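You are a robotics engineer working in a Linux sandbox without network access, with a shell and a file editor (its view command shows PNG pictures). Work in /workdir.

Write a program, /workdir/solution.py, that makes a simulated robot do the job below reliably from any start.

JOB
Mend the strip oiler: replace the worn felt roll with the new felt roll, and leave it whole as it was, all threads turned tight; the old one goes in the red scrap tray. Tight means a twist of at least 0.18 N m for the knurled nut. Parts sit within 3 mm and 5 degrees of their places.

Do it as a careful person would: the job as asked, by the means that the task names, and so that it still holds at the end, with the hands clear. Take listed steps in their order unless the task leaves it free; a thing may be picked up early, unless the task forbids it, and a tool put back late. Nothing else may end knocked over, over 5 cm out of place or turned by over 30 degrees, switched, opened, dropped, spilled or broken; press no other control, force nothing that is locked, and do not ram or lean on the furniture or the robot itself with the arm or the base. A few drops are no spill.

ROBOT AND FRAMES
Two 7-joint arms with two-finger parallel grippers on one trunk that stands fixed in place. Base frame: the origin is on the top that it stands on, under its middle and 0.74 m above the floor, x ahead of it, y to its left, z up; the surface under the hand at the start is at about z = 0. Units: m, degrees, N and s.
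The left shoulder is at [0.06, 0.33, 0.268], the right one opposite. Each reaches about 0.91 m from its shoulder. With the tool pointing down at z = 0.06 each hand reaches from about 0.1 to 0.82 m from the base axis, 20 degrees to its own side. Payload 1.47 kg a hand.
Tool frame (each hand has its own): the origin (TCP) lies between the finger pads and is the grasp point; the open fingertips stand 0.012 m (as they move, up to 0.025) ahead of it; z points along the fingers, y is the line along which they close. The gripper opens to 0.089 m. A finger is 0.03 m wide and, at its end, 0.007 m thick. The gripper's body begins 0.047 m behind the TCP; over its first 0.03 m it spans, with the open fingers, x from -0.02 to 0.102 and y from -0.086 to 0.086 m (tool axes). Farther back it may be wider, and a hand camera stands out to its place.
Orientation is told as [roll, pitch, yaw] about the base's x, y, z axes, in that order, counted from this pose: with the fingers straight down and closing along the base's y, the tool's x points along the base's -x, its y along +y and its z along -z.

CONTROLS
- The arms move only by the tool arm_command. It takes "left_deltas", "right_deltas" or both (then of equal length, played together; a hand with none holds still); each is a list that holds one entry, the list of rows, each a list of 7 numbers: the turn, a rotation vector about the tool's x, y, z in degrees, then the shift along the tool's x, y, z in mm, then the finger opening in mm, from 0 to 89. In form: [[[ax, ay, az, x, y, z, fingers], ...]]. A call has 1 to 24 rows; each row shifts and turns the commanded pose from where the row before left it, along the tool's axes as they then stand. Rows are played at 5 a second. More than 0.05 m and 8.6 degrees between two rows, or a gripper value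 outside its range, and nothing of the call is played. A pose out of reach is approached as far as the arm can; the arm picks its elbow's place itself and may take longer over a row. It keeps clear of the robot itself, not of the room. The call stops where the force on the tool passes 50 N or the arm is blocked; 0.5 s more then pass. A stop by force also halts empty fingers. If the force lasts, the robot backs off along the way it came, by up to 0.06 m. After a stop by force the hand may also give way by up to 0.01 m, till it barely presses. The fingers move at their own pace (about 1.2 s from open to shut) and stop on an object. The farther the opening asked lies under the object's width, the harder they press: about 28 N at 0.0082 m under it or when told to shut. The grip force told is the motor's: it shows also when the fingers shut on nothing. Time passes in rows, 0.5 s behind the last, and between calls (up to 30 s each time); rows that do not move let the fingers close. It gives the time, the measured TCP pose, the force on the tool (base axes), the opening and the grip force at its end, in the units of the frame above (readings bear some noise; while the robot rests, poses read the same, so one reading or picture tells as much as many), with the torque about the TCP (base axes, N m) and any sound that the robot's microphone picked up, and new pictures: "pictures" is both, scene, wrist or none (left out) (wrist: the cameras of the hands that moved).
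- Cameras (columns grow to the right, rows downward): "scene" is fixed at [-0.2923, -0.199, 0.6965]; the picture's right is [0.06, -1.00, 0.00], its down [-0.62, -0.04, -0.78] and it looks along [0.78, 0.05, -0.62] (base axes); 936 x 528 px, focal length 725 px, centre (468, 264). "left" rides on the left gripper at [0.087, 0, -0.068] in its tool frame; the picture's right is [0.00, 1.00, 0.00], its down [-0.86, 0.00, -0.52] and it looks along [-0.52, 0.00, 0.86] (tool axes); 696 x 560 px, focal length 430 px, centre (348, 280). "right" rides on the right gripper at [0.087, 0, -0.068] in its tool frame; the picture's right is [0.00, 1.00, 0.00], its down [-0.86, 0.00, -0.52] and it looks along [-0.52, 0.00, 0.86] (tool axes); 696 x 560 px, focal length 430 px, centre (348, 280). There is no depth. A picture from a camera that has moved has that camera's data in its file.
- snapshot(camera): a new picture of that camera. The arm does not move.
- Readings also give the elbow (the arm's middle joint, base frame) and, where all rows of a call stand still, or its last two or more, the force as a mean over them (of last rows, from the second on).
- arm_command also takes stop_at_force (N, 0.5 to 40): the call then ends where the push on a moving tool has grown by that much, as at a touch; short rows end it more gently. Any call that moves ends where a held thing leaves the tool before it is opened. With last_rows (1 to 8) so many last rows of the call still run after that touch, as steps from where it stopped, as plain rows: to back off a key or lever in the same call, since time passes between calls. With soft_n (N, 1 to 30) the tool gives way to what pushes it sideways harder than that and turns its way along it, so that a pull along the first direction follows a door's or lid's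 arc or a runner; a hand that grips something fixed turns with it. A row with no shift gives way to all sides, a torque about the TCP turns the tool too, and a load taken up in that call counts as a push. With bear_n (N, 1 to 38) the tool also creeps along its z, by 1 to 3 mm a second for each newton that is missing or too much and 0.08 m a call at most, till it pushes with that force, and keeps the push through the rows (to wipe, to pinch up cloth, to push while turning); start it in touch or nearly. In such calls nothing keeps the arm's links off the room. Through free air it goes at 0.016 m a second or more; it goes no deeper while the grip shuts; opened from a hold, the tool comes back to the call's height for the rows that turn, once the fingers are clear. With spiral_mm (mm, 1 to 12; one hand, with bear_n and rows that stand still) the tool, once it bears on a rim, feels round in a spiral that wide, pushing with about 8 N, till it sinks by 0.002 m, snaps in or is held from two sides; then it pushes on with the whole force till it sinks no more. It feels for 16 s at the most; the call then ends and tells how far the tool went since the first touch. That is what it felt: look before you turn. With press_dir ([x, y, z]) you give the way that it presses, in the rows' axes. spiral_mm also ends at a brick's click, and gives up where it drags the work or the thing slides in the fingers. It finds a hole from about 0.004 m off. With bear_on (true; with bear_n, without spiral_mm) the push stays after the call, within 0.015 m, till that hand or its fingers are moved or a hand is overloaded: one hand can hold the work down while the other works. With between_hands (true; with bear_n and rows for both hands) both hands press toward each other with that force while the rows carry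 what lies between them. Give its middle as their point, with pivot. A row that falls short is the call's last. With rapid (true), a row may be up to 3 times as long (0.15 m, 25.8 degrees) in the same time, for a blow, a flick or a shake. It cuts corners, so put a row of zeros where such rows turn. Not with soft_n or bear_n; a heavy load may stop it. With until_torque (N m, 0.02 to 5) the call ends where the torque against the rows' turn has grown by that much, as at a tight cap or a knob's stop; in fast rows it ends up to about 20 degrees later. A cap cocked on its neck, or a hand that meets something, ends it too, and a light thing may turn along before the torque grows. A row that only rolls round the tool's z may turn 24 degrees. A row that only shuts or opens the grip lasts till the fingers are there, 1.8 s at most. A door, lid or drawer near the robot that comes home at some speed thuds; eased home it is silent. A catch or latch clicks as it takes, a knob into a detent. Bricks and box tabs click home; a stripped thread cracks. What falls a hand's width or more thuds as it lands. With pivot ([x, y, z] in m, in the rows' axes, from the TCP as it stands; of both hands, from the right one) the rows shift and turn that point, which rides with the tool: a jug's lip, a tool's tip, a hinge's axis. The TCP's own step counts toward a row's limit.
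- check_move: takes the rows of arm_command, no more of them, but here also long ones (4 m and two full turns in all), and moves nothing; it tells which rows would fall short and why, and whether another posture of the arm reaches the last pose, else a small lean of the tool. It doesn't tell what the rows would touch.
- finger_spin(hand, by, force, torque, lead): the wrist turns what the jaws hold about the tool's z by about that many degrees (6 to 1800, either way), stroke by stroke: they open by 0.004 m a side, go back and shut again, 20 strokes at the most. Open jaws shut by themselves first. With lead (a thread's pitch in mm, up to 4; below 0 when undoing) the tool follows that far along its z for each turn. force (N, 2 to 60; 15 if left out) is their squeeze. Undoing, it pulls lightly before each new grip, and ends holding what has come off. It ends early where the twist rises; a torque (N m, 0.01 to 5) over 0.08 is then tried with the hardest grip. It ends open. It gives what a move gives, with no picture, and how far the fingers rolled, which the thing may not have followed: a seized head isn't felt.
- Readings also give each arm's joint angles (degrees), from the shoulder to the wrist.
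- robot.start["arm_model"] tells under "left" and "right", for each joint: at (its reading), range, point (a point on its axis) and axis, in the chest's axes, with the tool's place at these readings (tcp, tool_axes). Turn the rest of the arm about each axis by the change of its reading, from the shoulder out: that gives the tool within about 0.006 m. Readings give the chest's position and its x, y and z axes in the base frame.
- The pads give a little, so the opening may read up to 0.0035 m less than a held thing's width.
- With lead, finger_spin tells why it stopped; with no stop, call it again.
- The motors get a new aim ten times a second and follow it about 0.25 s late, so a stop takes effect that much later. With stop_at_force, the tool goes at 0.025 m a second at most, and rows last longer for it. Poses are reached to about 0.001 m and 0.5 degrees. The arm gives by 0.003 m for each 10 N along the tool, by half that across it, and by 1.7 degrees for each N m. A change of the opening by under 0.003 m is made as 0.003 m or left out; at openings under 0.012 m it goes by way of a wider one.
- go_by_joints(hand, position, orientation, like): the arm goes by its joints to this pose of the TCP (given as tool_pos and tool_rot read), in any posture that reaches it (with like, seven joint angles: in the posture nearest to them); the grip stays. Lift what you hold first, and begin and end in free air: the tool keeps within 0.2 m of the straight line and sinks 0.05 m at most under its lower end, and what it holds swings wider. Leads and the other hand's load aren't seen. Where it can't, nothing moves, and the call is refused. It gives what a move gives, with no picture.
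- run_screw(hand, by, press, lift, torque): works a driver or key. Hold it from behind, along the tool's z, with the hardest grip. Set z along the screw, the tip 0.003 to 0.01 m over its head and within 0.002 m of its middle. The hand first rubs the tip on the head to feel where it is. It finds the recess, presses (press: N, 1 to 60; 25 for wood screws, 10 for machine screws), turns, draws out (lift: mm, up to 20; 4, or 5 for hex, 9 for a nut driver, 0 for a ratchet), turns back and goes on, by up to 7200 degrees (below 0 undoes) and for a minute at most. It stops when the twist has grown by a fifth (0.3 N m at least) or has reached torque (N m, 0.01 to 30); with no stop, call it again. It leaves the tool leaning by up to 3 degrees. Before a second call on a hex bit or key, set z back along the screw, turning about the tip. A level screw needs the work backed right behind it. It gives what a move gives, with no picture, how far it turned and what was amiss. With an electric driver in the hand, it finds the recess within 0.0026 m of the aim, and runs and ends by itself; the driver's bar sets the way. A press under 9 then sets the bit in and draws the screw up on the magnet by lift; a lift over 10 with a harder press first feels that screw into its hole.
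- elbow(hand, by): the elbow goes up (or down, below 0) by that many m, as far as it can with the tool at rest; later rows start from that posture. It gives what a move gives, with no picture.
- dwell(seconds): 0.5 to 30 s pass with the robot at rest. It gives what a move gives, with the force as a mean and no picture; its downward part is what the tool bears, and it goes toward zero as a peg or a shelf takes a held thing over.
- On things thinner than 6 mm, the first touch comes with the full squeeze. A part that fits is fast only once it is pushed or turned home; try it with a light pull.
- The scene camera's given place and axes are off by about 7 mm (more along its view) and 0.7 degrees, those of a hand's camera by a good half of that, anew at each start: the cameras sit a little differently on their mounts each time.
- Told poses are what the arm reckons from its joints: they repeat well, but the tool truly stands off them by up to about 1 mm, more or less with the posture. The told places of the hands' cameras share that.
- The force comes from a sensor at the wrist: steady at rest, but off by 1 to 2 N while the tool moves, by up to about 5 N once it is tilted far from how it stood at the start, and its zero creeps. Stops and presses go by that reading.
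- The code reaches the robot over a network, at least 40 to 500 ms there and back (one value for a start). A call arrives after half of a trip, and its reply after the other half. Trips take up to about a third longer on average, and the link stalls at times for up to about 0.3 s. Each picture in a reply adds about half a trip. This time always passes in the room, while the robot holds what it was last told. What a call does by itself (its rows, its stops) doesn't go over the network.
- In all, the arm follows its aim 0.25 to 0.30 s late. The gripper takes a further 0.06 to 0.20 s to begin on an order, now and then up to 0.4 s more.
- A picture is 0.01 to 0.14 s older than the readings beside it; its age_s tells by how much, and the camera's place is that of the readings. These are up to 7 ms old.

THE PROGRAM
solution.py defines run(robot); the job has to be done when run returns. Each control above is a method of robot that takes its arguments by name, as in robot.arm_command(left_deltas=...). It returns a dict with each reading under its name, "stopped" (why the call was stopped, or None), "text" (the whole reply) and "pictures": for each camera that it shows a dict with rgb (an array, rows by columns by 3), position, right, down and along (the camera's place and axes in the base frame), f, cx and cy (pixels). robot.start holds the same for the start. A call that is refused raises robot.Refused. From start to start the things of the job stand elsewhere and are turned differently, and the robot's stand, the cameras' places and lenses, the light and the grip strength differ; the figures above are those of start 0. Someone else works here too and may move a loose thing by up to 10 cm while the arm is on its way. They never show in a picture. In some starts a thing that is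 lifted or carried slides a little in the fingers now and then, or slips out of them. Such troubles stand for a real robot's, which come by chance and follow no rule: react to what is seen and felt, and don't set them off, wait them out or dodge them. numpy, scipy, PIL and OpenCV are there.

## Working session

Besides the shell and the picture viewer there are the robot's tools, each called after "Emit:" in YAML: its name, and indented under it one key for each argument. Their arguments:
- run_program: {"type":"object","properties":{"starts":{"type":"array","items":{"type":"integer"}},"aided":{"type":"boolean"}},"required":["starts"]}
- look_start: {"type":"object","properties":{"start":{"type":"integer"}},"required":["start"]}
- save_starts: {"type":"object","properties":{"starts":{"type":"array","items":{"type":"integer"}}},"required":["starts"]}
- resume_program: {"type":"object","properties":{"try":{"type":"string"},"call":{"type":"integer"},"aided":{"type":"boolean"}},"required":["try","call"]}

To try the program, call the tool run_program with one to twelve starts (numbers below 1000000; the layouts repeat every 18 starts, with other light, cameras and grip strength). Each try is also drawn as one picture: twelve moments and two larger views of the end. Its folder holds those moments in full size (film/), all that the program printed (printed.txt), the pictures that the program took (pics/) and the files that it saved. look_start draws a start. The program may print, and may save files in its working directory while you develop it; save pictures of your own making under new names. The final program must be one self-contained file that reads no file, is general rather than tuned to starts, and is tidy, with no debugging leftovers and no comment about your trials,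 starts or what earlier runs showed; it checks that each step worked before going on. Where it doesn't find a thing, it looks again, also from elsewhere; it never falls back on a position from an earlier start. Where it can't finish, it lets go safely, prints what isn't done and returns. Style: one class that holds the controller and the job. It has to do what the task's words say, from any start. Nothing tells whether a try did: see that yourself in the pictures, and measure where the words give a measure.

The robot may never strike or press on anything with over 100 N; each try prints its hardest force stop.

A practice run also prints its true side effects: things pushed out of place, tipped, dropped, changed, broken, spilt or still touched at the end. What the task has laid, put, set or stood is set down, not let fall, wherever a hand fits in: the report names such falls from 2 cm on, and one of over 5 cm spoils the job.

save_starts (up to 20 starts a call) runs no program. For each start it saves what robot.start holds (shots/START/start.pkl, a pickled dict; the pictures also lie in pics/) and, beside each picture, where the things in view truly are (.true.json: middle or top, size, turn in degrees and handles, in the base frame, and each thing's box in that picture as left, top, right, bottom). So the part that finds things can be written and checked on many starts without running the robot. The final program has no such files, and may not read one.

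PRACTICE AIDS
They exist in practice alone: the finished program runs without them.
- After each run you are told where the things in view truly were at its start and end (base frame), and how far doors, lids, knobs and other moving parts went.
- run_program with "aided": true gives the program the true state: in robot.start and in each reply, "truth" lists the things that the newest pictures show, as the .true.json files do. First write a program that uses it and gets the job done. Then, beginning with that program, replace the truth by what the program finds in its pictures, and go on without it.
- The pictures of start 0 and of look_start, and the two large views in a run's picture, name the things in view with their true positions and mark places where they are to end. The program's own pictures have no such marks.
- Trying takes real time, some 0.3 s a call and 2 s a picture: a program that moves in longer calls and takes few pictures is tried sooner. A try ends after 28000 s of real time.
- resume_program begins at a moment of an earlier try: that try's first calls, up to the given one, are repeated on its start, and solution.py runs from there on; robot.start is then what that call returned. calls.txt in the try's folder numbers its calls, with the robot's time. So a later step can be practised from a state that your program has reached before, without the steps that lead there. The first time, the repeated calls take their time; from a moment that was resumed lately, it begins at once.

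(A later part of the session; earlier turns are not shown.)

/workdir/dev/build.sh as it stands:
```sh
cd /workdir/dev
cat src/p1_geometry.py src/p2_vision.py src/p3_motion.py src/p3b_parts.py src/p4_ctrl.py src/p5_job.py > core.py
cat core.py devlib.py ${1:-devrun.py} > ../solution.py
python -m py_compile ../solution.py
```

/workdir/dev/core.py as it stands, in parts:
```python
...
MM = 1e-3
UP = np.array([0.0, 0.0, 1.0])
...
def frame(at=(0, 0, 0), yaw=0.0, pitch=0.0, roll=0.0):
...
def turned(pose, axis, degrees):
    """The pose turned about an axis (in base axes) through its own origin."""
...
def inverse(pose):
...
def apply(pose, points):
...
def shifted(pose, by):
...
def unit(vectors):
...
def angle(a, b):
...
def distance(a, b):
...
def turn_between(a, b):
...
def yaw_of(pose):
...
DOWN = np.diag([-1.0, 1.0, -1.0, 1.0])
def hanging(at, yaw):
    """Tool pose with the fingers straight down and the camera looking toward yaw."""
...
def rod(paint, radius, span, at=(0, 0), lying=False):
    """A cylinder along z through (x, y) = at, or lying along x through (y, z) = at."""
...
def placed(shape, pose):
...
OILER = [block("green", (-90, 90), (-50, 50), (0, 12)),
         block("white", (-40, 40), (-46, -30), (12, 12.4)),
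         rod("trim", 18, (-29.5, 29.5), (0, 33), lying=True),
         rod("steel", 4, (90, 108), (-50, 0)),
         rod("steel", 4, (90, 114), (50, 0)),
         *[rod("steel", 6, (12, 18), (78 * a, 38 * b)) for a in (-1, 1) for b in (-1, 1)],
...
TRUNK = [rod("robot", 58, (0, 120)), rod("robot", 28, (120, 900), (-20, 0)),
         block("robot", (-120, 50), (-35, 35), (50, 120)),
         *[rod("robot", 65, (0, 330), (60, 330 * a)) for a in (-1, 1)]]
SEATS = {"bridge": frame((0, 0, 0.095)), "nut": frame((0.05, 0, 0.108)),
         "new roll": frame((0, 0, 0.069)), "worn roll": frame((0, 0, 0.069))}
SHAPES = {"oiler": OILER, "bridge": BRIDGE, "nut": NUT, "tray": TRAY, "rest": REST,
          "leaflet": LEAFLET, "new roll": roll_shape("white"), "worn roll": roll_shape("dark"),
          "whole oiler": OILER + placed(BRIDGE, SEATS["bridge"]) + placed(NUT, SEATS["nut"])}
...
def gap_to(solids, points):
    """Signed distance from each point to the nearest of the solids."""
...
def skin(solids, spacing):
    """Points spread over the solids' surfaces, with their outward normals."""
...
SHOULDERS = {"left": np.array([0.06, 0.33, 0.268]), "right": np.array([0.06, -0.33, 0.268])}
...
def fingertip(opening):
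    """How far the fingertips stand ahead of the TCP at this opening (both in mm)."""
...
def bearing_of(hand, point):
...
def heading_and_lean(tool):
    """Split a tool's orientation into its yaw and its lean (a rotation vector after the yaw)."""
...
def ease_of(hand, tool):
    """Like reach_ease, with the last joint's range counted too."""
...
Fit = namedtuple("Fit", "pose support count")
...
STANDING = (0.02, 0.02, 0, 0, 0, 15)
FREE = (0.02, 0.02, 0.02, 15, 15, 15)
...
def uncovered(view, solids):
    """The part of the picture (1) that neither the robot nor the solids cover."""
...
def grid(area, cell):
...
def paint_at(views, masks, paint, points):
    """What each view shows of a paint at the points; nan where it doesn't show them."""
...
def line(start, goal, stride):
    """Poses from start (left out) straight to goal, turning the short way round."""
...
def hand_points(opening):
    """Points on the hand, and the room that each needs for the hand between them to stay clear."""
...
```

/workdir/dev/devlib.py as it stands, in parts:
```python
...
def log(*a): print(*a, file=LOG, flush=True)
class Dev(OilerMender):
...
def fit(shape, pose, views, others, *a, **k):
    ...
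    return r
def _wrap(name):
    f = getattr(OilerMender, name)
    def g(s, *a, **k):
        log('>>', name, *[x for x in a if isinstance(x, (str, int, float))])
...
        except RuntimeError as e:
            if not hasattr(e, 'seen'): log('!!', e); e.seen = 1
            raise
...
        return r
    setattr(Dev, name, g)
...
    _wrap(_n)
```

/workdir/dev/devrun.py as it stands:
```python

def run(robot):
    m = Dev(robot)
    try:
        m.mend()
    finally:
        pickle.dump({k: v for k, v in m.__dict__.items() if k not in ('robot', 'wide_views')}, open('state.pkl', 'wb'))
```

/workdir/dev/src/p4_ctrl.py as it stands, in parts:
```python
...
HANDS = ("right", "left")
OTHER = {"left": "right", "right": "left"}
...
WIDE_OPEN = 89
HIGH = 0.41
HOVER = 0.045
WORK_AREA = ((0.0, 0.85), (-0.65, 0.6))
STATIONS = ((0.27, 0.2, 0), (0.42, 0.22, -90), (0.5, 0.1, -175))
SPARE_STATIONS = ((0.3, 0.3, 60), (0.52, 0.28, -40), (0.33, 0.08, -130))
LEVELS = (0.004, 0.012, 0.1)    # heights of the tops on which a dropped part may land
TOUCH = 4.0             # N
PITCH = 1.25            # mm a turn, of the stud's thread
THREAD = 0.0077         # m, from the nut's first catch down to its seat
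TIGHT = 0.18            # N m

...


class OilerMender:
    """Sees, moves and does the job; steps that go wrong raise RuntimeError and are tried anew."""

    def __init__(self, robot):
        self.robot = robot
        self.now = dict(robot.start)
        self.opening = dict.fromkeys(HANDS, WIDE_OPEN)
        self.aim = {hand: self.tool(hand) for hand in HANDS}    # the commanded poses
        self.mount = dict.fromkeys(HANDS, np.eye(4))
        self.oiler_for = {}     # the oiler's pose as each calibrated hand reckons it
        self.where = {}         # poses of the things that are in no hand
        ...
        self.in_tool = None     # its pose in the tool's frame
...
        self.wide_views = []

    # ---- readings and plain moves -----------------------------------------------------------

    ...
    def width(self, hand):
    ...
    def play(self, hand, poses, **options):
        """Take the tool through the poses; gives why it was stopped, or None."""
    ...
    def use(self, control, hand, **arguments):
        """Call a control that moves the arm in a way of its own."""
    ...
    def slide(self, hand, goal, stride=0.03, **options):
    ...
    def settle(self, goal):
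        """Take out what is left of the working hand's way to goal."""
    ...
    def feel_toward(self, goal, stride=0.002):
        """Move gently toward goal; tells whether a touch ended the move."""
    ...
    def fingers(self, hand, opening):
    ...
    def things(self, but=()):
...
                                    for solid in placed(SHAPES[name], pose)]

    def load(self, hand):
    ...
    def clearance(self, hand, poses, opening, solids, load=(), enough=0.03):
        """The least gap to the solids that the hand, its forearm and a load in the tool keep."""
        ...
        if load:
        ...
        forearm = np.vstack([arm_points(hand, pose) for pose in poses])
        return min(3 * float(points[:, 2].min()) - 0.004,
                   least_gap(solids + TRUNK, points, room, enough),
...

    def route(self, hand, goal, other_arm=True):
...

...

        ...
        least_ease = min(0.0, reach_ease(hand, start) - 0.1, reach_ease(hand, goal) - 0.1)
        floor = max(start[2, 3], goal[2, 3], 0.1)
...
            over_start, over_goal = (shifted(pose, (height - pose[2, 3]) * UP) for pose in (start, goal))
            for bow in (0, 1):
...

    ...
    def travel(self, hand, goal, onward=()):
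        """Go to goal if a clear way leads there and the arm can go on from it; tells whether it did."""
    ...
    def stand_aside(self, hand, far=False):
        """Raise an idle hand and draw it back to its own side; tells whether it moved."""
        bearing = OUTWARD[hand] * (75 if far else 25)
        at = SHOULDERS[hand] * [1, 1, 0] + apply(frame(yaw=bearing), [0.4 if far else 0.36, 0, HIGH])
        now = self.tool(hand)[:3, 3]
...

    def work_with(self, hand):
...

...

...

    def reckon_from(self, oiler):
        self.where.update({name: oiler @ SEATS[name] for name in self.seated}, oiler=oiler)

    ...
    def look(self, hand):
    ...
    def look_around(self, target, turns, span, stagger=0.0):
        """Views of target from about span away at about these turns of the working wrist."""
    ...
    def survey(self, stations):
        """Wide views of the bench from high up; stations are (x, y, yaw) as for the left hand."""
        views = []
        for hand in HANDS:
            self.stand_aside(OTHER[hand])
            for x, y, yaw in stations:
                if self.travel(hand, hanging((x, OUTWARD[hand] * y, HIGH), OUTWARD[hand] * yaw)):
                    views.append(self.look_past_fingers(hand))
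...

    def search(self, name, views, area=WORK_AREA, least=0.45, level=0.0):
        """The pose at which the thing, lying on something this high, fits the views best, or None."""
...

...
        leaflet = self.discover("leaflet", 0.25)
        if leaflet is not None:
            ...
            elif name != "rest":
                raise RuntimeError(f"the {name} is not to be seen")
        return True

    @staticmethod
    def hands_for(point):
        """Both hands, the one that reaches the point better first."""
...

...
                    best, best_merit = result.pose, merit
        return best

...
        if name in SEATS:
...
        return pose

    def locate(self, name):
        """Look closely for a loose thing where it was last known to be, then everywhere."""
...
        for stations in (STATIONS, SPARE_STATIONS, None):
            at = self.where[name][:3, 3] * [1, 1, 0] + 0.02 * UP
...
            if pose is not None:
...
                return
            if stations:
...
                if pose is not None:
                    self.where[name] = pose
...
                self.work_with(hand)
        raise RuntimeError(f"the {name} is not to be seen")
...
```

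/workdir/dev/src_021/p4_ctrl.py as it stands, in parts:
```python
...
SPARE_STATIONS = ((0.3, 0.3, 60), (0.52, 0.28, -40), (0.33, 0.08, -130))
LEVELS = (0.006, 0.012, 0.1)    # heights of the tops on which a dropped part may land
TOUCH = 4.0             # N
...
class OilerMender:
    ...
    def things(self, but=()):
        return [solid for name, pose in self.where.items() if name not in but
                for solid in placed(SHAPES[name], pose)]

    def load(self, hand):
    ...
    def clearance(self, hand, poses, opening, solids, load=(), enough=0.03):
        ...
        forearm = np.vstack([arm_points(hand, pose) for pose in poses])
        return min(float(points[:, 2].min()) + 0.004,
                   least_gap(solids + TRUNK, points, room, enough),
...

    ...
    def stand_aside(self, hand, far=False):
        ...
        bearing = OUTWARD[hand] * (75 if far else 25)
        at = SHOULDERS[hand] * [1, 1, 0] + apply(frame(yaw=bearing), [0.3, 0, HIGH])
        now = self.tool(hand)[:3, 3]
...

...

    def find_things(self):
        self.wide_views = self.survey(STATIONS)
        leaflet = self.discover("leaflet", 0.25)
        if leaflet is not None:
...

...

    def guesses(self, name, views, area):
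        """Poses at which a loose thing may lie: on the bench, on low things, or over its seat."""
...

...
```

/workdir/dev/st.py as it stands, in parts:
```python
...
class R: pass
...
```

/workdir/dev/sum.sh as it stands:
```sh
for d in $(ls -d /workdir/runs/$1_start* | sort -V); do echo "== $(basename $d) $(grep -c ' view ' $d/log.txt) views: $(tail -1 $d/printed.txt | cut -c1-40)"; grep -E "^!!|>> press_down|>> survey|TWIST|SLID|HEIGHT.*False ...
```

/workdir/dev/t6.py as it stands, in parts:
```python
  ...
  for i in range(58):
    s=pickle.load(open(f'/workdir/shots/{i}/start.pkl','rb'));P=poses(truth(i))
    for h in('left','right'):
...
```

View /workdir/view/a.png

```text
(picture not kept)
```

```bash
cd /workdir/dev; cp -r src src_021; cat > src/p3b_parts.py <<'E'


# ---------------------------------------------------------------------------------------------
# How things lie and how parts are gripped
# ---------------------------------------------------------------------------------------------

def on_bench(name, pose):
    """The pose raised or lowered until the thing touches the bench."""
    return shifted(pose, -skin(placed(SHAPES[name], pose), 0.004)[0][:, 2].min() * UP)


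def tilt_of(name, pose):
    """How far a part is from lying as it does in the oiler."""
    return abs(90 - angle(pose[:3, 0], UP)) if name.endswith("roll") else angle(pose[:3, 2], UP)


# A way to lie on the bench: the pose, and the level cuts (paint, height) that show it.
Lie = namedtuple("Lie", "pose cuts")
LIES = {
    "leaflet": [Lie(frame(), [("paper", z) for z in (0.002, 0.03, 0.1, 0.2)])],
    "whole oiler": [Lie(frame(), [("warm", 0.098), ("warm", 0.125), ("green", 0.01)])],
    "tray": [Lie(frame(), [("red", 0.003), ("red", 0.02)])],
    "rest": [Lie(frame(), [("brown", 0.004)])],
    "new roll": [Lie(on_bench("new roll", frame()), [("white", 0.022)])],
    "worn roll": [Lie(on_bench("worn roll", frame()), [("dark", 0.022)])],
    "bridge": [Lie(on_bench("bridge", frame()), [("warm", 0.008), ("warm", 0.03)]),
               Lie(on_bench("bridge", frame(roll=99)), [("warm", 0.015), ("warm", 0.025)])],
    "nut": [Lie(on_bench("nut", frame(roll=roll)), [("warm", z)])
            for roll, z in ((0, 0.012), (180, 0.007), (90, 0.013))],
}

# Each part is gripped across a cylinder. In mm: its width, the places along its axis, how far the
# fingertips reach past such a place, how far aside of it the fingers' middle lies, and the
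# openings; the first of each is preferred.
Grip = namedtuple("Grip", "axis width places depths asides openings")
ROLL_GRIP = Grip(0, 36, (0, 8, -8), (10, 7, 4), (0,), (52, 44))
GRIPS = {"nut": Grip(2, 26, (2,), (6, 3), (0, 9, -9), (38,)),
         "bridge": Grip(2, 28, (25, 32), (14, 7), (0,), (46, 38)),
         "new roll": ROLL_GRIP, "worn roll": ROLL_GRIP}
Grasp = namedtuple("Grasp", "cost tool opening")


def grasps(name, pose):
    """Ways to take the part as it lies, cheapest first."""
    grip = GRIPS[name]
    axis = pose[:3, grip.axis]
    if abs(axis[2]) > 0.7:
        upward, stiffness = axis * np.sign(axis[2]), 30
        closings = [(0.3 * abs(np.sin(np.radians(spin))), turned(pose, axis, spin)[:3, 1])
                    for spin in range(0, 360, 15)]
    else:
        upward, stiffness = UP, 80
        closings = [(abs(lean) / 100, side * turned(frame(), axis, lean)[:3, :3] @ unit(np.cross(UP, axis)))
                    for side in (-1, 1) for lean in (0, 8, -8, 16, -16, 25, -25)]
    found = []
    for (cost, closing), pitch in product(closings, (0, 10, -10, 20, -20)):
        along = unit(np.cross(closing, np.cross(closing, upward)))
        tool = np.eye(4)
        tool[:3, :3] = np.column_stack([np.cross(closing, along), closing, along])
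        tool = turned(tool, closing, pitch)
        for place, depth, aside, opening in product(grip.places, grip.depths, grip.asides, grip.openings):
            at = pose[:3, 3] + (place * axis + tool[:3, :3] @ [aside, 0, depth - fingertip(grip.width)]) * MM
            strain = (abs(pitch) / stiffness + abs(place - grip.places[0]) / 70 + (grip.depths[0] - depth) / 25
                      + abs(aside) / 25 + (grip.openings[0] - opening) / 60)
            found.append(Grasp(cost + strain, shifted(tool, at), opening))
    return sorted(found, key=lambda grasp: grasp.cost)


def squared_up(name, in_tool):
    """A part's pose in the tool, with a round part spun about its axis to hang straight."""
    if name == "bridge":
        return in_tool
    axis = in_tool[:3, GRIPS[name].axis]
    if name == "nut":
        across = unit(np.cross(axis, np.cross(DOWN[:3, 1], axis)))
        axes = np.cross(across, axis), across, axis
    else:
        axis = -axis * np.sign(axis[0])
        across = unit(np.cross(DOWN[:3, 2], axis))
        axes = axis, across, np.cross(axis, across)
    squared = in_tool.copy()
    squared[:3, :3] = np.column_stack(axes)
    return squared


def setting_down(name, in_tool):
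    """The pose in which a part held like this can be set on the bench, or None.

    It is upright or near enough to settle so; failing that, a part that is upside down gets on its side.
    """
    hand = apply(inverse(in_tool), hand_points(GRIPS[name].width)[0])
    for tilt in (0, 10, -10, 20, -20, 28, -28, 100, -100, 110, -110):
        pose = on_bench(name, turned(frame(), in_tool[1, :3], tilt))
        if apply(pose, hand)[:, 2].min() > 0.002:
            return pose
    return None


def same_way_round(name, pose, last):
    """The bridge looks the same from both ends: of its two poses, the one nearer to the last."""
    return min([pose, pose @ frame(yaw=180)] if name == "bridge" else [pose],
               key=lambda variant: turn_between(variant, last))


def backed(tool, length):
    return tool @ frame((0, 0, -length))
E
cat > src/p5_job.py <<'E'

    # ---- planning how to take and put -------------------------------------------------------

    def places_for(self, name, in_tool, purpose):
        """Poses at which the part may be let go, the preferred ones first."""
        if purpose == "seat":
            seat = shifted(self.seat_of(name), (name == "nut") * THREAD * UP)
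            yaws = {"bridge": (0,), "nut": range(0, 360, 45)}.get(name, (0, 180))
            return [seat @ frame(yaw=yaw) for yaw in yaws]
        if purpose == "tray":
            return [self.where["tray"] @ frame((0, 0, 0.022), yaw) for yaw in range(0, 360, 30)]
        lie = setting_down(name, in_tool)
        return [frame(spot, yaw_of(self.where["oiler"]) + yaw) @ lie for spot in self.parking_spots(name)
                for yaw in (0, 180, 90, 270) if lie is not None]

    def parking_spots(self, name):
        """Spots of bare bench near the oiler, away from everything else and easy for the hand."""
        oiler, hand = self.where["oiler"], self.hand
        cells = grid([(centre - 0.36, centre + 0.36) for centre in oiler[:2, 3]], 0.02)
        masks = [uncovered(view, self.things(but=["new roll"])) for view in self.wide_views]
        bare = paint_at(self.wide_views, masks, "bench", cells).mean(0).filled(0).astype(np.float32)
        room = np.minimum(*(gap_to(self.things(but=[name]) + TRUNK, cells + z * UP) for z in (0.01, 0.08)))
        room -= np.hypot(*SHAPES[name][0].half[:2])
        usable = (cv2.blur(bare, (5, 5)) > 0.6) & (room > 0.03)
        spots, room = cells[usable], room[usable]
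        ease = np.array([ease_of(hand, hanging(spot + 0.03 * UP, bearing_of(hand, spot) + 180)) for spot in spots])
        apart = np.linalg.norm((spots - SHOULDERS[OTHER[hand]])[:, :2], axis=1)
        cost = (np.linalg.norm(spots - oiler[:3, 3], axis=1) - 2 * np.minimum(room, 0.075) - 0.3 * ease
                - 2 * np.minimum(apart, 0.36))
        chosen = []
        for spot in spots[np.argsort(cost)]:
            if len(chosen) < 6 and all(np.linalg.norm(spot - other) > 0.035 for other in chosen):
                chosen.append(spot)
        return chosen

    def lane_merit(self, hand, tool, opening, solids, load=()):
        """How well the hand fits at this pose and on its ways in and out: up to 1.3, or None."""
        lengths = np.linspace(0, HOVER, 4)[1:]
        back, up = [backed(tool, length) for length in lengths], [shifted(tool, length * UP) for length in lengths]
        ease, gap = min(ease_of(hand, pose) for pose in (tool, back[-1], up[-1])), 0.008
        for poses, carried in (([tool], ()), (back, ()), (up, load)):
            if ease > 0 and gap > 0:
                gap = self.clearance(hand, poses, opening, solids, carried, enough=gap)
        return gap / 0.008 + 0.3 * ease if ease > 0 and gap > 0 else None

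    def putting_poses(self, hand, name, in_tool, purpose):
        """(merit, place) for each place at which the hand can put the part, best first."""
        solids, opening, found = self.things(but=[name]), GRIPS[name].openings[-1], []
        for rank, place in enumerate(self.places_for(name, in_tool, purpose)):
            merit = self.lane_merit(hand, place @ inverse(in_tool), opening, solids)
            if merit is not None:
                found.append((merit - 0.002 * rank, place))
        return sorted(found, key=lambda pair: -pair[0])

    def putting_merit(self, hand, name, in_tool, purpose):
        """How well a part held like this could be put afterwards, or None."""
        if purpose == "bench":
            lie = setting_down(name, in_tool)
            gains = lie is not None and tilt_of(name, lie) < max(30, tilt_of(name, self.where[name]) - 45)
            return 1.3 - min(tilt_of(name, lie), 40) / 60 if gains else None
        puts = self.putting_poses(hand, name, in_tool, purpose)
        return puts[0][0] + 0.3 if puts else None

    def taking_poses(self, hand, name, purpose):
        """(merit, grasp) for the best ways to take the part that also let the hand put it."""
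        pose, solids, found = self.where[name], self.things(but=[name]), []
        for grasp in grasps(name, pose):
            if len(found) >= 5 and found[4][0] > 1.2 - grasp.cost:
                break
            in_tool = inverse(grasp.tool) @ pose
            load = () if self.at_seat(name) else placed(SHAPES[name], in_tool)
            taking = self.lane_merit(hand, grasp.tool, grasp.opening, solids, load)
            if taking is None or (len(found) >= 5 and found[4][0] > taking - grasp.cost):
                continue
            putting = self.putting_merit(hand, name, squared_up(name, in_tool), purpose)
            if putting is not None:
                found = sorted([*found, (min(taking, putting) - grasp.cost, grasp)], key=lambda pair: -pair[0])
        return found

    # ---- taking -----------------------------------------------------------------------------

    def approach(self, name, purpose):
        """Bring the open fingers of the better hand over the part; gives the grasp, or None."""
        first = self.hand
        plans = {hand: self.taking_poses(hand, name, purpose) for hand in HANDS}
        for hand in sorted(filter(plans.get, HANDS), key=lambda h: -min(plans[h][0][0], 0.7) - 0.25 * (h == first)):
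            if hand != self.hand:
                self.work_with(hand)
                if name not in self.seated:
                    self.locate(name)
                plans[hand] = self.taking_poses(hand, name, purpose)
            for _, grasp in plans[hand]:
                if self.opening[hand] != grasp.opening:
                    self.fingers(hand, grasp.opening)
                if self.travel(hand, backed(grasp.tool, HOVER), [grasp.tool, shifted(grasp.tool, HOVER * UP)]):
                    return grasp
        return None

    def take(self, name, grasp):
        """Close in on the part, free it, grip it and lift it."""
        hand, on_stud = self.hand, name == "nut" and self.at_seat(name)
        if not self.at_seat(name) and not self.is_there(name, 0.003):
            raise RuntimeError(f"the {name} has moved")
        self.settle(backed(grasp.tool, HOVER))
        if self.feel_toward(grasp.tool, 0.003):
            raise RuntimeError(f"the fingers met something on their way to the {name}")
        self.settle(grasp.tool)
        self.seated.discard(name)
        if on_stud:
            self.unscrew()
        self.fingers(hand, 0)
        if abs(self.width(hand) - GRIPS[name].width + 1) > 4:
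            raise RuntimeError(f"the fingers missed the {name}")
        self.held, self.in_tool = name, squared_up(name, inverse(self.tool(hand)) @ self.where.pop(name))
        self.slide(hand, shifted(self.tool(hand), HOVER * UP), 0.006, stop_at_force=15)
        self.see_in_hand()

    def see_in_hand(self):
        """Correct the held part's pose in the tool if the camera shows that it has slid."""
        if self.held == "worn roll":
            return
        tool, view, shape = self.tool(self.hand), self.look(self.hand), SHAPES[self.held]
        view, best = view._replace(robot=view.robot[len(shape):]), Fit(tool @ self.in_tool, 0.4, 0)
        for slip in (0, 0.006, 0.012, 0.018):
            result = fit(shape, shifted(tool @ self.in_tool, -slip * UP), [view], self.things(),
                         (0.005, 0.001, 0.005, 1, 5, 2), (20, 10, 5, 3), tool[:3, :3])
            if result.count > 20 and result.support > best.support + 0.1 * (slip > 0):
                best = result
        seen = inverse(tool) @ best.pose
        if distance(seen, self.in_tool) > 0.002 or turn_between(seen, self.in_tool) > 3.5:
            self.in_tool = squared_up(self.held, seen)

    # ---- putting ----------------------------------------------------------------------------

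    def carry(self, purpose):
        """Bring the held part over a place for it; gives that place."""
        hand, name = self.hand, self.held
        for _, place in self.putting_poses(hand, name, self.in_tool, purpose):
            goal = place @ inverse(self.in_tool)
            if self.travel(hand, shifted(goal, HOVER * UP), [goal, backed(goal, HOVER)]):
                return place
        raise RuntimeError(f"the {hand} hand finds no way to put the {name} down")

    def press_down(self, rows, **options):
        """Bear lightly straight down for so many rows, giving way as the options say."""
        self.play(self.hand, [self.aim[self.hand]] * rows, bear_n=5,
                  press_dir=(-self.tool(self.hand)[2, :3]).tolist(), **options)

    def lower(self, place, purpose):
        """Set the held part down by touch; tells whether it came to rest as low as it should."""
        goal = place @ inverse(self.in_tool)

        def height():
            return self.tool(self.hand)[2, 3] - goal[2, 3]

        self.settle(shifted(goal, HOVER * UP))
        if not self.feel_toward(shifted(goal, -0.01 * UP), 0.0022):
            return False
        if purpose != "seat":
            return height() < (0.024 if self.held == "worn roll" else 0.008)
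        tolerance = 0.005 if self.held == "new roll" else 0.0028
        for attempt in range(4):
            if height() < tolerance:
                break
            if attempt:
                self.press_down(3, spiral_mm=4)
            self.press_down(20, soft_n=2)
        return height() < tolerance

    def put(self, purpose):
        """Carry the held part to its place, set it down, let it go and see that it stays."""
        hand, name = self.hand, self.held
        place = self.carry(purpose)
        if purpose == "tray" and not self.is_there("tray", 0.008):
            self.locate("tray")
            place = self.carry(purpose)
        self.see_in_hand()
        if not self.lower(place, purpose):
            if purpose == "bench":
                self.spoilt_spots += placed([rod("trim", 15, (0, 30))], frame(place[:3, 3] * [1, 1, 0]))
            raise RuntimeError(f"the {name} did not come to rest in its place")
        self.held, self.where[name] = None, place
        self.fingers(hand, GRIPS[name].openings[-1])
        if name == "nut" and purpose == "seat":
            self.screw_on()
        self.draw_back()
        if not self.is_there(name, 0.003) or name == "nut" and purpose == "seat":
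            self.locate(name)
        if purpose == "tray" and not self.is_there("tray", 0.008):
            self.locate("tray")
            self.locate(name)

    def draw_back(self):
        """Take the working hand off the work: up with a part in it, else open and straight back."""
        hand, tool = self.hand, self.tool(self.hand)
        if not self.held and self.opening[hand] == 0:
            self.fingers(hand, min(max(self.width(hand) + 10, 38), WIDE_OPEN))
        if tool[2, 3] < 0.17:
            self.play(hand, line(tool, shifted(tool, HOVER * UP) if self.held else backed(tool, HOVER), 0.01))

    # ---- the nut ----------------------------------------------------------------------------

    def unscrew(self):
        in_tool = inverse(self.tool(self.hand)) @ self.where["nut"]
        for _ in range(8):
            reply = self.use("finger_spin", self.hand, by=-1800, lead=-PITCH, force=30, torque=0.8)
            if "come off" in (reply["stopped"] or ""):
                self.where["nut"] = self.tool(self.hand) @ in_tool
                return
        raise RuntimeError("the nut does not come off")

    def screw_on(self):
        """Square the open fingers to the nut on the stud, run it down and tighten it."""
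        hand, square = self.hand, grasps("nut", self.where["nut"])[0].tool
        self.settle(hanging(square[:3, 3], heading_and_lean(self.tool(hand))[0]))
        for _ in range(6):
            reply = self.use("finger_spin", hand, by=1800, lead=PITCH, force=30, torque=1.6 * TIGHT)
            if reply["stopped"] and self.twist_borne() > 1.15 * TIGHT:
                self.nut_tight = True
                return
        raise RuntimeError("the nut does not get tight")

    def twist_borne(self):
        """Turn the nut on in small steps with the hardest grip; gives the most twist that it bears."""
        hand = self.hand
        zero, most = self.now[f"{hand}_moment"][2], 0.0
        self.fingers(hand, 0)
        for _ in range(8):
            self.play(hand, [self.aim[hand] @ frame(yaw=1.2)])
            most = max(most, self.now[f"{hand}_moment"][2] - zero)
            if most > 1.4 * TIGHT:
                break
        self.fingers(hand, GRIPS["nut"].openings[-1])
        return most

    # ---- the job ----------------------------------------------------------------------------

    def is_done(self, name, purpose):
        """Whether the part, as last seen, lies where it should; one that sits in its seat is noted."""
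        pose = self.where[name]
        if (distance(pose, self.seat_of(name)) < 0.0028 and tilt_of(name, pose) < 4.5
                and (name != "nut" or self.nut_tight)):
            self.seated.add(name)
            self.reckon_from(self.where["oiler"])
        if purpose == "seat" or name in self.seated:
            return purpose == "seat" and name in self.seated
        if purpose == "tray":
            return bool(np.all(np.abs((inverse(self.where["tray"]) @ pose)[:3, 3]) < (0.06, 0.04, 0.029)))
        room = gap_to(self.things(but=[name]), skin(placed(SHAPES[name], pose), 0.01)[0]).min()
        return tilt_of(name, pose) < 10 and room > 0.02

    def move(self, name, purpose, attempt):
        """One attempt at getting a part to its seat, the tray or the bench; tells whether it is there."""
        if self.held:
            self.put(purpose if attempt % 2 else "bench")
            return self.is_done(name, purpose)
        if name not in self.seated:
            self.locate(name)
            if self.is_done(name, purpose):
                return True
        # A part that cannot go straight to its place is first set down where it is easier to take.
        for goal in dict.fromkeys([purpose if tilt_of(name, self.where[name]) < 40 else "bench", "bench"]):
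            grasp = self.approach(name, goal)
            if grasp:
                self.take(name, grasp)
                self.put(goal)
                return self.is_done(name, purpose)
        raise RuntimeError(f"neither hand can get at the {name}")

    def persist(self, attempts, step, *arguments):
        """Repeat a step until it tells that it has worked."""
        for attempt in range(attempts):
            try:
                if attempt and self.hand:
                    self.draw_back()
                if step(*arguments, attempt):
                    return True
            except RuntimeError as trouble:
                print(f"Trouble: {trouble}.")
        return False

    def clear_away(self, attempt):
        """Set down whatever is still held and take the working hand out of the way."""
        if self.held and attempt < 2:
            self.put("bench")
        elif self.held:
            tool = self.tool(self.hand)
            self.feel_toward(shifted(tool, -tool[2, 3] * UP))
            self.where[self.held], self.held = self.tool(self.hand) @ self.in_tool, None
        if self.hand:
            self.draw_back()
            self.stand_aside(self.hand)
        return True

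    def mend(self):
        left = list(STEPS)
        if self.persist(2, self.find_things):
            while left and self.persist(8, self.move, left[0].part, left[0].purpose):
                left.pop(0)
        self.persist(4, self.clear_away)
        print("Not done: " + "; ".join(step.words for step in left) + "." if left else "The oiler is mended.")
E
cat > src/p6_run.py <<'E'


def run(robot):
    OilerMender(robot).mend()
E
python - <<'E'
p='src/p4_ctrl.py'; s=open(p).read()
def rep(a,b):
    global s
    assert s.count(a)==1,(s.count(a),a)
    s=s.replace(a,b)
rep("LEVELS = (0.006,","LEVELS = (0.004,")
rep('''

class OilerMender:''','''
Step = namedtuple("Step", "part purpose words")
STEPS = (Step("nut", "bench", "take off the nut"),
         Step("bridge", "bench", "take off the bridge"),
         Step("worn roll", "tray", "put the worn roll in the scrap tray"),
         Step("new roll", "seat", "fit the new roll"),
         Step("bridge", "seat", "put the bridge back"),
         Step("nut", "seat", "screw the nut on tight"))


class OilerMender:''')
rep('''        self.wide_views = []

''','''        self.nut_tight = False  # whether the nut has been tightened anew
        self.spoilt_spots = []  # solids where a part could not be set down on the bench
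        self.wide_views = []

''')
rep('''        return [solid for name, pose in self.where.items() if name not in but
                for solid in placed(SHAPES[name], pose)]
''','''        return self.spoilt_spots + [solid for name, pose in self.where.items() if name not in but
                                    for solid in placed(SHAPES[name], pose)]
''')
rep("min(float(points[:, 2].min()) + 0.004,","min(3 * float(points[:, 2].min()) - 0.004,")
rep("apply(frame(yaw=bearing), [0.3, 0, HIGH])","apply(frame(yaw=bearing), [0.4 if far else 0.36, 0, HIGH])")
rep('''        floor = max(start[2, 3], goal[2, 3], 0.1)
        for height in sorted({floor, 0.13, 0.16, 0.19, 0.23, 0.28, 0.34, HIGH},
                             key=lambda z: (z < floor, abs(z - floor))):
''','''        floor = max(start[2, 3], goal[2, 3], 0.1)
        heights = {floor, 0.13, 0.16, 0.19, 0.23, 0.28, 0.34, HIGH} if self.seated or self.oiler_for else {HIGH}
        for height in sorted(heights, key=lambda z: (z < floor, abs(z - floor))):
''')
rep('''        for hand in HANDS:
            self.slide(hand, shifted(self.tool(hand), max(HIGH - self.tool(hand)[2, 3], 0) * UP))
        views = []
''','''        views = []
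''')
rep('''    def reckon_from(self, oiler):
''','''    def seat_of(self, name):
        return self.where["oiler"] @ SEATS[name]

    def at_seat(self, name):
        """Whether the part sits in its seat or rests right over it."""
        x, y, z = (inverse(self.seat_of(name)) @ self.where[name])[:3, 3]
        return np.hypot(x, y) < 0.006 and -0.003 < z < 0.026

    def reckon_from(self, oiler):
''')
rep('''    def find_things(self):
        self.wide_views = self.survey(STATIONS)
''','''    def find_things(self, attempt):
        self.wide_views = self.survey(STATIONS + SPARE_STATIONS if attempt else STATIONS)
        self.where, self.seated, self.oiler_for = {}, set(), {}
''')
rep('''                raise RuntimeError(f"the {name} is not to be seen")

    @staticmethod''','''                raise RuntimeError(f"the {name} is not to be seen")
        return True

    @staticmethod''')
a=s.index('    def guesses(self')
s=s[:a]+'''    def best_fit(self, name, guesses, views):
        """The pose near one of the guesses that the views bear out best, or None."""
        shape, others, best, best_merit = SHAPES[name], self.things(but=[name]), None, 0.0
        for guess, freedom in product([pose for pose in guesses if pose is not None], (STANDING, FREE)):
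            result = fit(shape, guess, views, others, freedom)
            if result.support > 0.6 and result.count > 40 and (
                    on_bench(name, result.pose)[2, 3] < result.pose[2, 3] + 0.002):
                merit = (result.support - 0.1 * (freedom is FREE)) * result.count / (result.count + 10)
                if merit > best_merit:
                    best, best_merit = result.pose, merit
        return best

    def recognise(self, name, views, area):
        """A loose thing's pose: as it was, on the bench, over its seat or on top of something; or None."""
        guesses = [self.where[name], self.search(name, views, area)]
        if name in SEATS:
            guesses += [shifted(self.seat_of(name), rise * UP) for rise in (0, 0.008, 0.016, 0.024)]
        pose = self.best_fit(name, guesses, views)
        if pose is None and name in SEATS:
            pose = self.best_fit(name, [self.search(name, views, area, level=level) for level in LEVELS], views)
        return pose

    def locate(self, name):
        """Look closely for a loose thing where it was last known to be, then everywhere."""
        last = self.where[name]
        for stations in (STATIONS, SPARE_STATIONS, None):
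            at = self.where[name][:3, 3] * [1, 1, 0] + 0.02 * UP
            on_oiler = gap_to(placed(OILER, self.where["oiler"]), at) < 0.02
            views = self.look_around(at + 0.05 * on_oiler * UP, (90, 180, 270), 0.26)
            pose = self.recognise(name, views, [(mid - 0.18, mid + 0.18) for mid in at[:2]]) if views else None
            if pose is not None:
                self.where[name] = same_way_round(name, pose, last)
                return
            if stations:
                views, hand = self.survey(stations), self.hand
                pose = self.recognise(name, views, WORK_AREA) if views else None
                if pose is not None:
                    self.where[name] = pose
                    hand = hand if self.held else self.hands_for(pose[:3, 3])[0]
                self.work_with(hand)
        raise RuntimeError(f"the {name} is not to be seen")

    def is_there(self, name, within):
        """Whether a new picture shows the thing where it is taken to be."""
        pose = self.where[name]
        result = fit(SHAPES[name], pose, [self.look(self.hand)], self.things(but=[name]), reaches=(14, 7, 5))
        return result.support > 0.4 and distance(result.pose, pose) < within
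'''
open(p,'w').write(s)

p='devlib.py'; s=open(p).read()
a=s.index('def _wrap(name):')
s=s[:a]+'''def _wrap(name):
    f = getattr(OilerMender, name)
    def g(s, *a, **k):
        log('>>', name, *[x for x in a if isinstance(x, (str, int, float))])
        before = s.in_tool; t0 = time.process_time()
        try: r = f(s, *a, **k)
        except RuntimeError as e:
            if not hasattr(e, 'seen'): log('!!', e); e.seen = 1
            raise
        if name == 'see_in_hand' and s.in_tool is not before: log('   SLID', s.held, ((s.in_tool - before)[:3, 3] * 1e3).round(1), round(turn_between(before, s.in_tool), 1))
        if name == 'twist_borne': log('   TWIST', round(r, 2))
        if name == 'lower': log('   HEIGHT', s.held, a[1], r, round((s.tool(s.hand) - a[0] @ inverse(s.in_tool))[2, 3] * 1e3, 1))
        if name in ('is_there', 'is_done') and not r: log('   NOT', name, a[0])
        if name == 'taking_poses': log('   PLAN', a[0], [(round(m, 2), round(g.cost, 2)) for m, g in r[:2]], round(time.process_time() - t0, 1), 's')
        if name == 'locate':
            t = s.raw.get(NAMES.get(a[0])); p = s.where[a[0]]
            if t: log('   LOCATED', a[0], 'err', ((apply(p, [0, 0, .019 * (a[0] == 'bridge')]) - t['centre']) * 1e3).round(1), 'tilt', round(tilt_of(a[0], p)), t['tilt'])
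        return r
    setattr(Dev, name, g)
NAMES = {'nut': 'knurled nut', 'bridge': 'oiler bridge', 'new roll': 'new felt roll', 'worn roll': 'worn felt roll', 'tray': 'red scrap tray'}
for _n in ('move', 'take', 'put', 'locate', 'calibrate', 'unscrew', 'screw_on', 'survey', 'see_in_hand', 'twist_borne', 'lower', 'is_there', 'is_done', 'taking_poses', 'press_down', 'clear_away', 'find_things'):
    _wrap(_n)
'''
open(p,'w').write(s)
open('devrun.py','w').write('''
def run(robot):
    m = Dev(robot)
    try:
        m.mend()
    finally:
        pickle.dump({k: v for k, v in m.__dict__.items() if k not in ('robot', 'wide_views')}, open('state.pkl', 'wb'))
''')
open('sum.sh','w').write('''for d in $(ls -d /workdir/runs/$1_start* | sort -V); do echo "== $(basename $d) $(grep -c ' view ' $d/log.txt) views: $(tail -1 $d/printed.txt | cut -c1-40)"; grep -E "^!!|>> press_down|>> survey|TWIST|SLID|HEIGHT.*False|NOT|>> calibrate" $d/log.txt | tail -n +3 | cut -c1-100 | sed 's/^ *//' | paste -sd'|' | cut -c1-900; done
''')
E
sh build.sh; cat > t11.py <<'E'
# offline grasp planning on true layouts
exec(open('st.py').read())
for i in map(int,sys.argv[1:]):
    r=R(); r.start=pickle.load(open(f'/workdir/shots/{i}/start.pkl','rb'))
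    m=OilerMender(r); V,T=load(i); m.wide_views=V[:6]
    m.where=dict(T); m.seated={'nut','bridge','worn roll'}; m.hand=m.hands_for(apply(T['oiler'],[0,0,.08]))[0]
    print('start',i,m.hand[0],end=': ')
    for name,purpose in (('nut','bench'),('bridge','bench'),('worn roll','tray'),('new roll','seat'),('bridge','seat'),('nut','seat')):
        t0=time.time(); o=[]; P={}
        for h in HANDS:
            F=P[h]=m.taking_poses(h,name,purpose)
            o.append(f'{h[0]}{F[0][0]:.2f}' if F else h[0]+'--')
        print(name[:3],*o,f'{time.time()-t0:.0f}s',end=' ')
        h=m.hand if P[m.hand] else OTHER[m.hand]
        it=squared_up(name,inverse(P[h][0][1].tool)@m.where.pop(name)); m.seated.discard(name)
        pl=m.putting_poses(h,name,it,purpose)[0][1]; m.where[name]=pl
        if purpose=='seat': m.seated.add(name)
        print(pl[:2,3].round(2) if purpose=='bench' else '',end='| ')
    print()
E
(python t11.py 0 1 2 3 4 5 6 7 8 > o1.txt 2>&1 &  python t11.py 9 10 11 12 13 14 15 16 17 > o2.txt 2>&1; wait); cat o1.txt o2.txt
```

```text
start 0 r: nut r1.15 l1.15 1s [ 0.34 -0.27]| bri r1.30 l1.30 0s [ 0.34 -0.43]| wor r1.30 l0.84 14s | new r1.18 l1.30 3s | bri r1.30 l-- 1s | nut r1.30 l1.11 2s | 
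start 1 l: nut r1.15 l1.15 1s [0.35 0.26]| bri r1.25 l1.30 0s [0.45 0.38]| wor r1.28 l1.30 3s | new r0.01 l0.01 15s | bri r-- l1.30 2s | nut r1.13 l1.30 2s | 
start 2 l: nut r1.15 l1.15 1s [0.6  0.21]| bri r1.24 l1.30 0s [0.36 0.21]| wor r1.28 l1.30 3s | new r0.94 l1.05 4s | bri r1.24 l1.30 1s | nut r-0.14 l1.30 4s | 
start 3 r: nut r1.15 l1.15 1s [ 0.33 -0.16]| bri r1.30 l1.21 0s [ 0.21 -0.06]| wor r1.30 l1.24 3s | new r0.46 l0.45 19s | bri r1.30 l1.30 1s | nut r1.30 l1.30 2s | 
start 4 r: nut r1.15 l1.10 1s [ 0.42 -0.29]| bri r1.30 l1.30 0s [ 0.54 -0.39]| wor r1.28 l0.84 14s | new r1.30 l1.22 2s | bri r1.30 l-- 1s | nut r1.30 l0.63 4s | 
start 5 r: nut r1.15 l1.00 1s [ 0.49 -0.29]| bri r1.30 l1.29 0s [ 0.63 -0.35]| wor r1.30 l-- 45s | new r1.30 l1.30 1s | bri r1.30 l-- 2s | nut r1.30 l-0.09 5s | 
start 6 r: nut r1.15 l1.15 1s [ 0.45 -0.15]| bri r1.30 l1.30 0s [ 0.63 -0.31]| wor r1.30 l1.06 5s | new r0.96 l1.21 2s | bri r1.30 l-- 1s | nut r1.30 l1.24 2s | 
start 7 r: nut r1.15 l1.04 1s [ 0.35 -0.27]| bri r1.30 l1.30 0s [ 0.37 -0.43]| wor r1.30 l-- 45s | new r0.98 l0.99 8s | bri r1.30 l-- 1s | nut r1.30 l1.08 2s | 
start 8 r: nut r1.15 l1.00 1s [ 0.35 -0.24]| bri r1.30 l1.29 0s [ 0.35 -0.42]| wor r1.30 l0.81 18s | new r1.30 l1.30 1s | bri r1.30 l-- 2s | nut r1.30 l1.19 2s | 
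start 9 l: nut r1.15 l1.15 1s [0.31 0.19]| bri r1.30 l1.30 0s [0.37 0.33]| wor r1.19 l1.30 2s | new r0.87 l0.87 12s | bri r0.69 l1.30 1s | nut r1.30 l1.30 2s | 
start 10 r: nut r1.15 l1.15 1s [0.44 0.13]| bri r1.30 l1.30 0s [ 0.28 -0.15]| wor r1.30 l1.30 3s | new r1.10 l1.30 1s | bri r1.29 l1.30 1s | nut r1.30 l1.30 2s | 
start 11 r: nut r1.15 l1.12 1s [ 0.38 -0.3 ]| bri r1.30 l1.30 0s [ 0.5 -0.4]| wor r1.30 l0.81 21s | new r1.22 l1.30 1s | bri r1.30 l-- 1s | nut r1.30 l0.65 4s | 
start 12 r: nut r1.15 l1.15 1s [ 0.42 -0.26]| bri r1.30 l1.30 0s [ 0.58 -0.44]| wor r1.30 l0.81 14s | new r0.91 l0.74 8s | bri r1.30 l-- 2s | nut r1.30 l1.03 3s | 
start 13 r: nut r1.15 l1.15 1s [ 0.44 -0.18]| bri r1.30 l1.30 0s [ 0.55 -0.36]| wor r1.30 l1.30 3s | new r1.30 l1.22 1s | bri r1.30 l-- 2s | nut r1.30 l1.21 2s | 
start 14 r: nut r1.15 l1.15 1s [ 0.14 -0.03]| bri r1.30 l1.30 0s [ 0.32 -0.45]| wor r1.30 l1.06 4s | new r1.11 l1.30 1s | bri r1.30 l-- 2s | nut r1.30 l1.30 2s | 
start 15 l: nut r1.15 l1.15 1s [0.52 0.22]| bri r1.19 l1.30 0s [0.64 0.3 ]| wor r1.22 l1.30 3s | new r-- l-0.37 11s | bri r-- l1.30 2s | nut r0.61 l1.30 3s | 
start 16 r: nut r1.15 l1.09 1s [ 0.43 -0.27]| bri r1.30 l1.30 0s [ 0.31 -0.49]| wor r1.30 l-- 39s | new r1.07 l1.11 3s | bri r1.30 l-- 2s | nut r1.30 l0.67 4s | 
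start 17 r: nut r1.15 l0.95 1s [ 0.53 -0.28]| bri r1.30 l1.24 0s [ 0.59 -0.42]| wor r1.30 l0.33 23s | new r0.70 l0.72 15s | bri r1.30 l-- 2s | nut r1.30 l-0.12 4s | 
```

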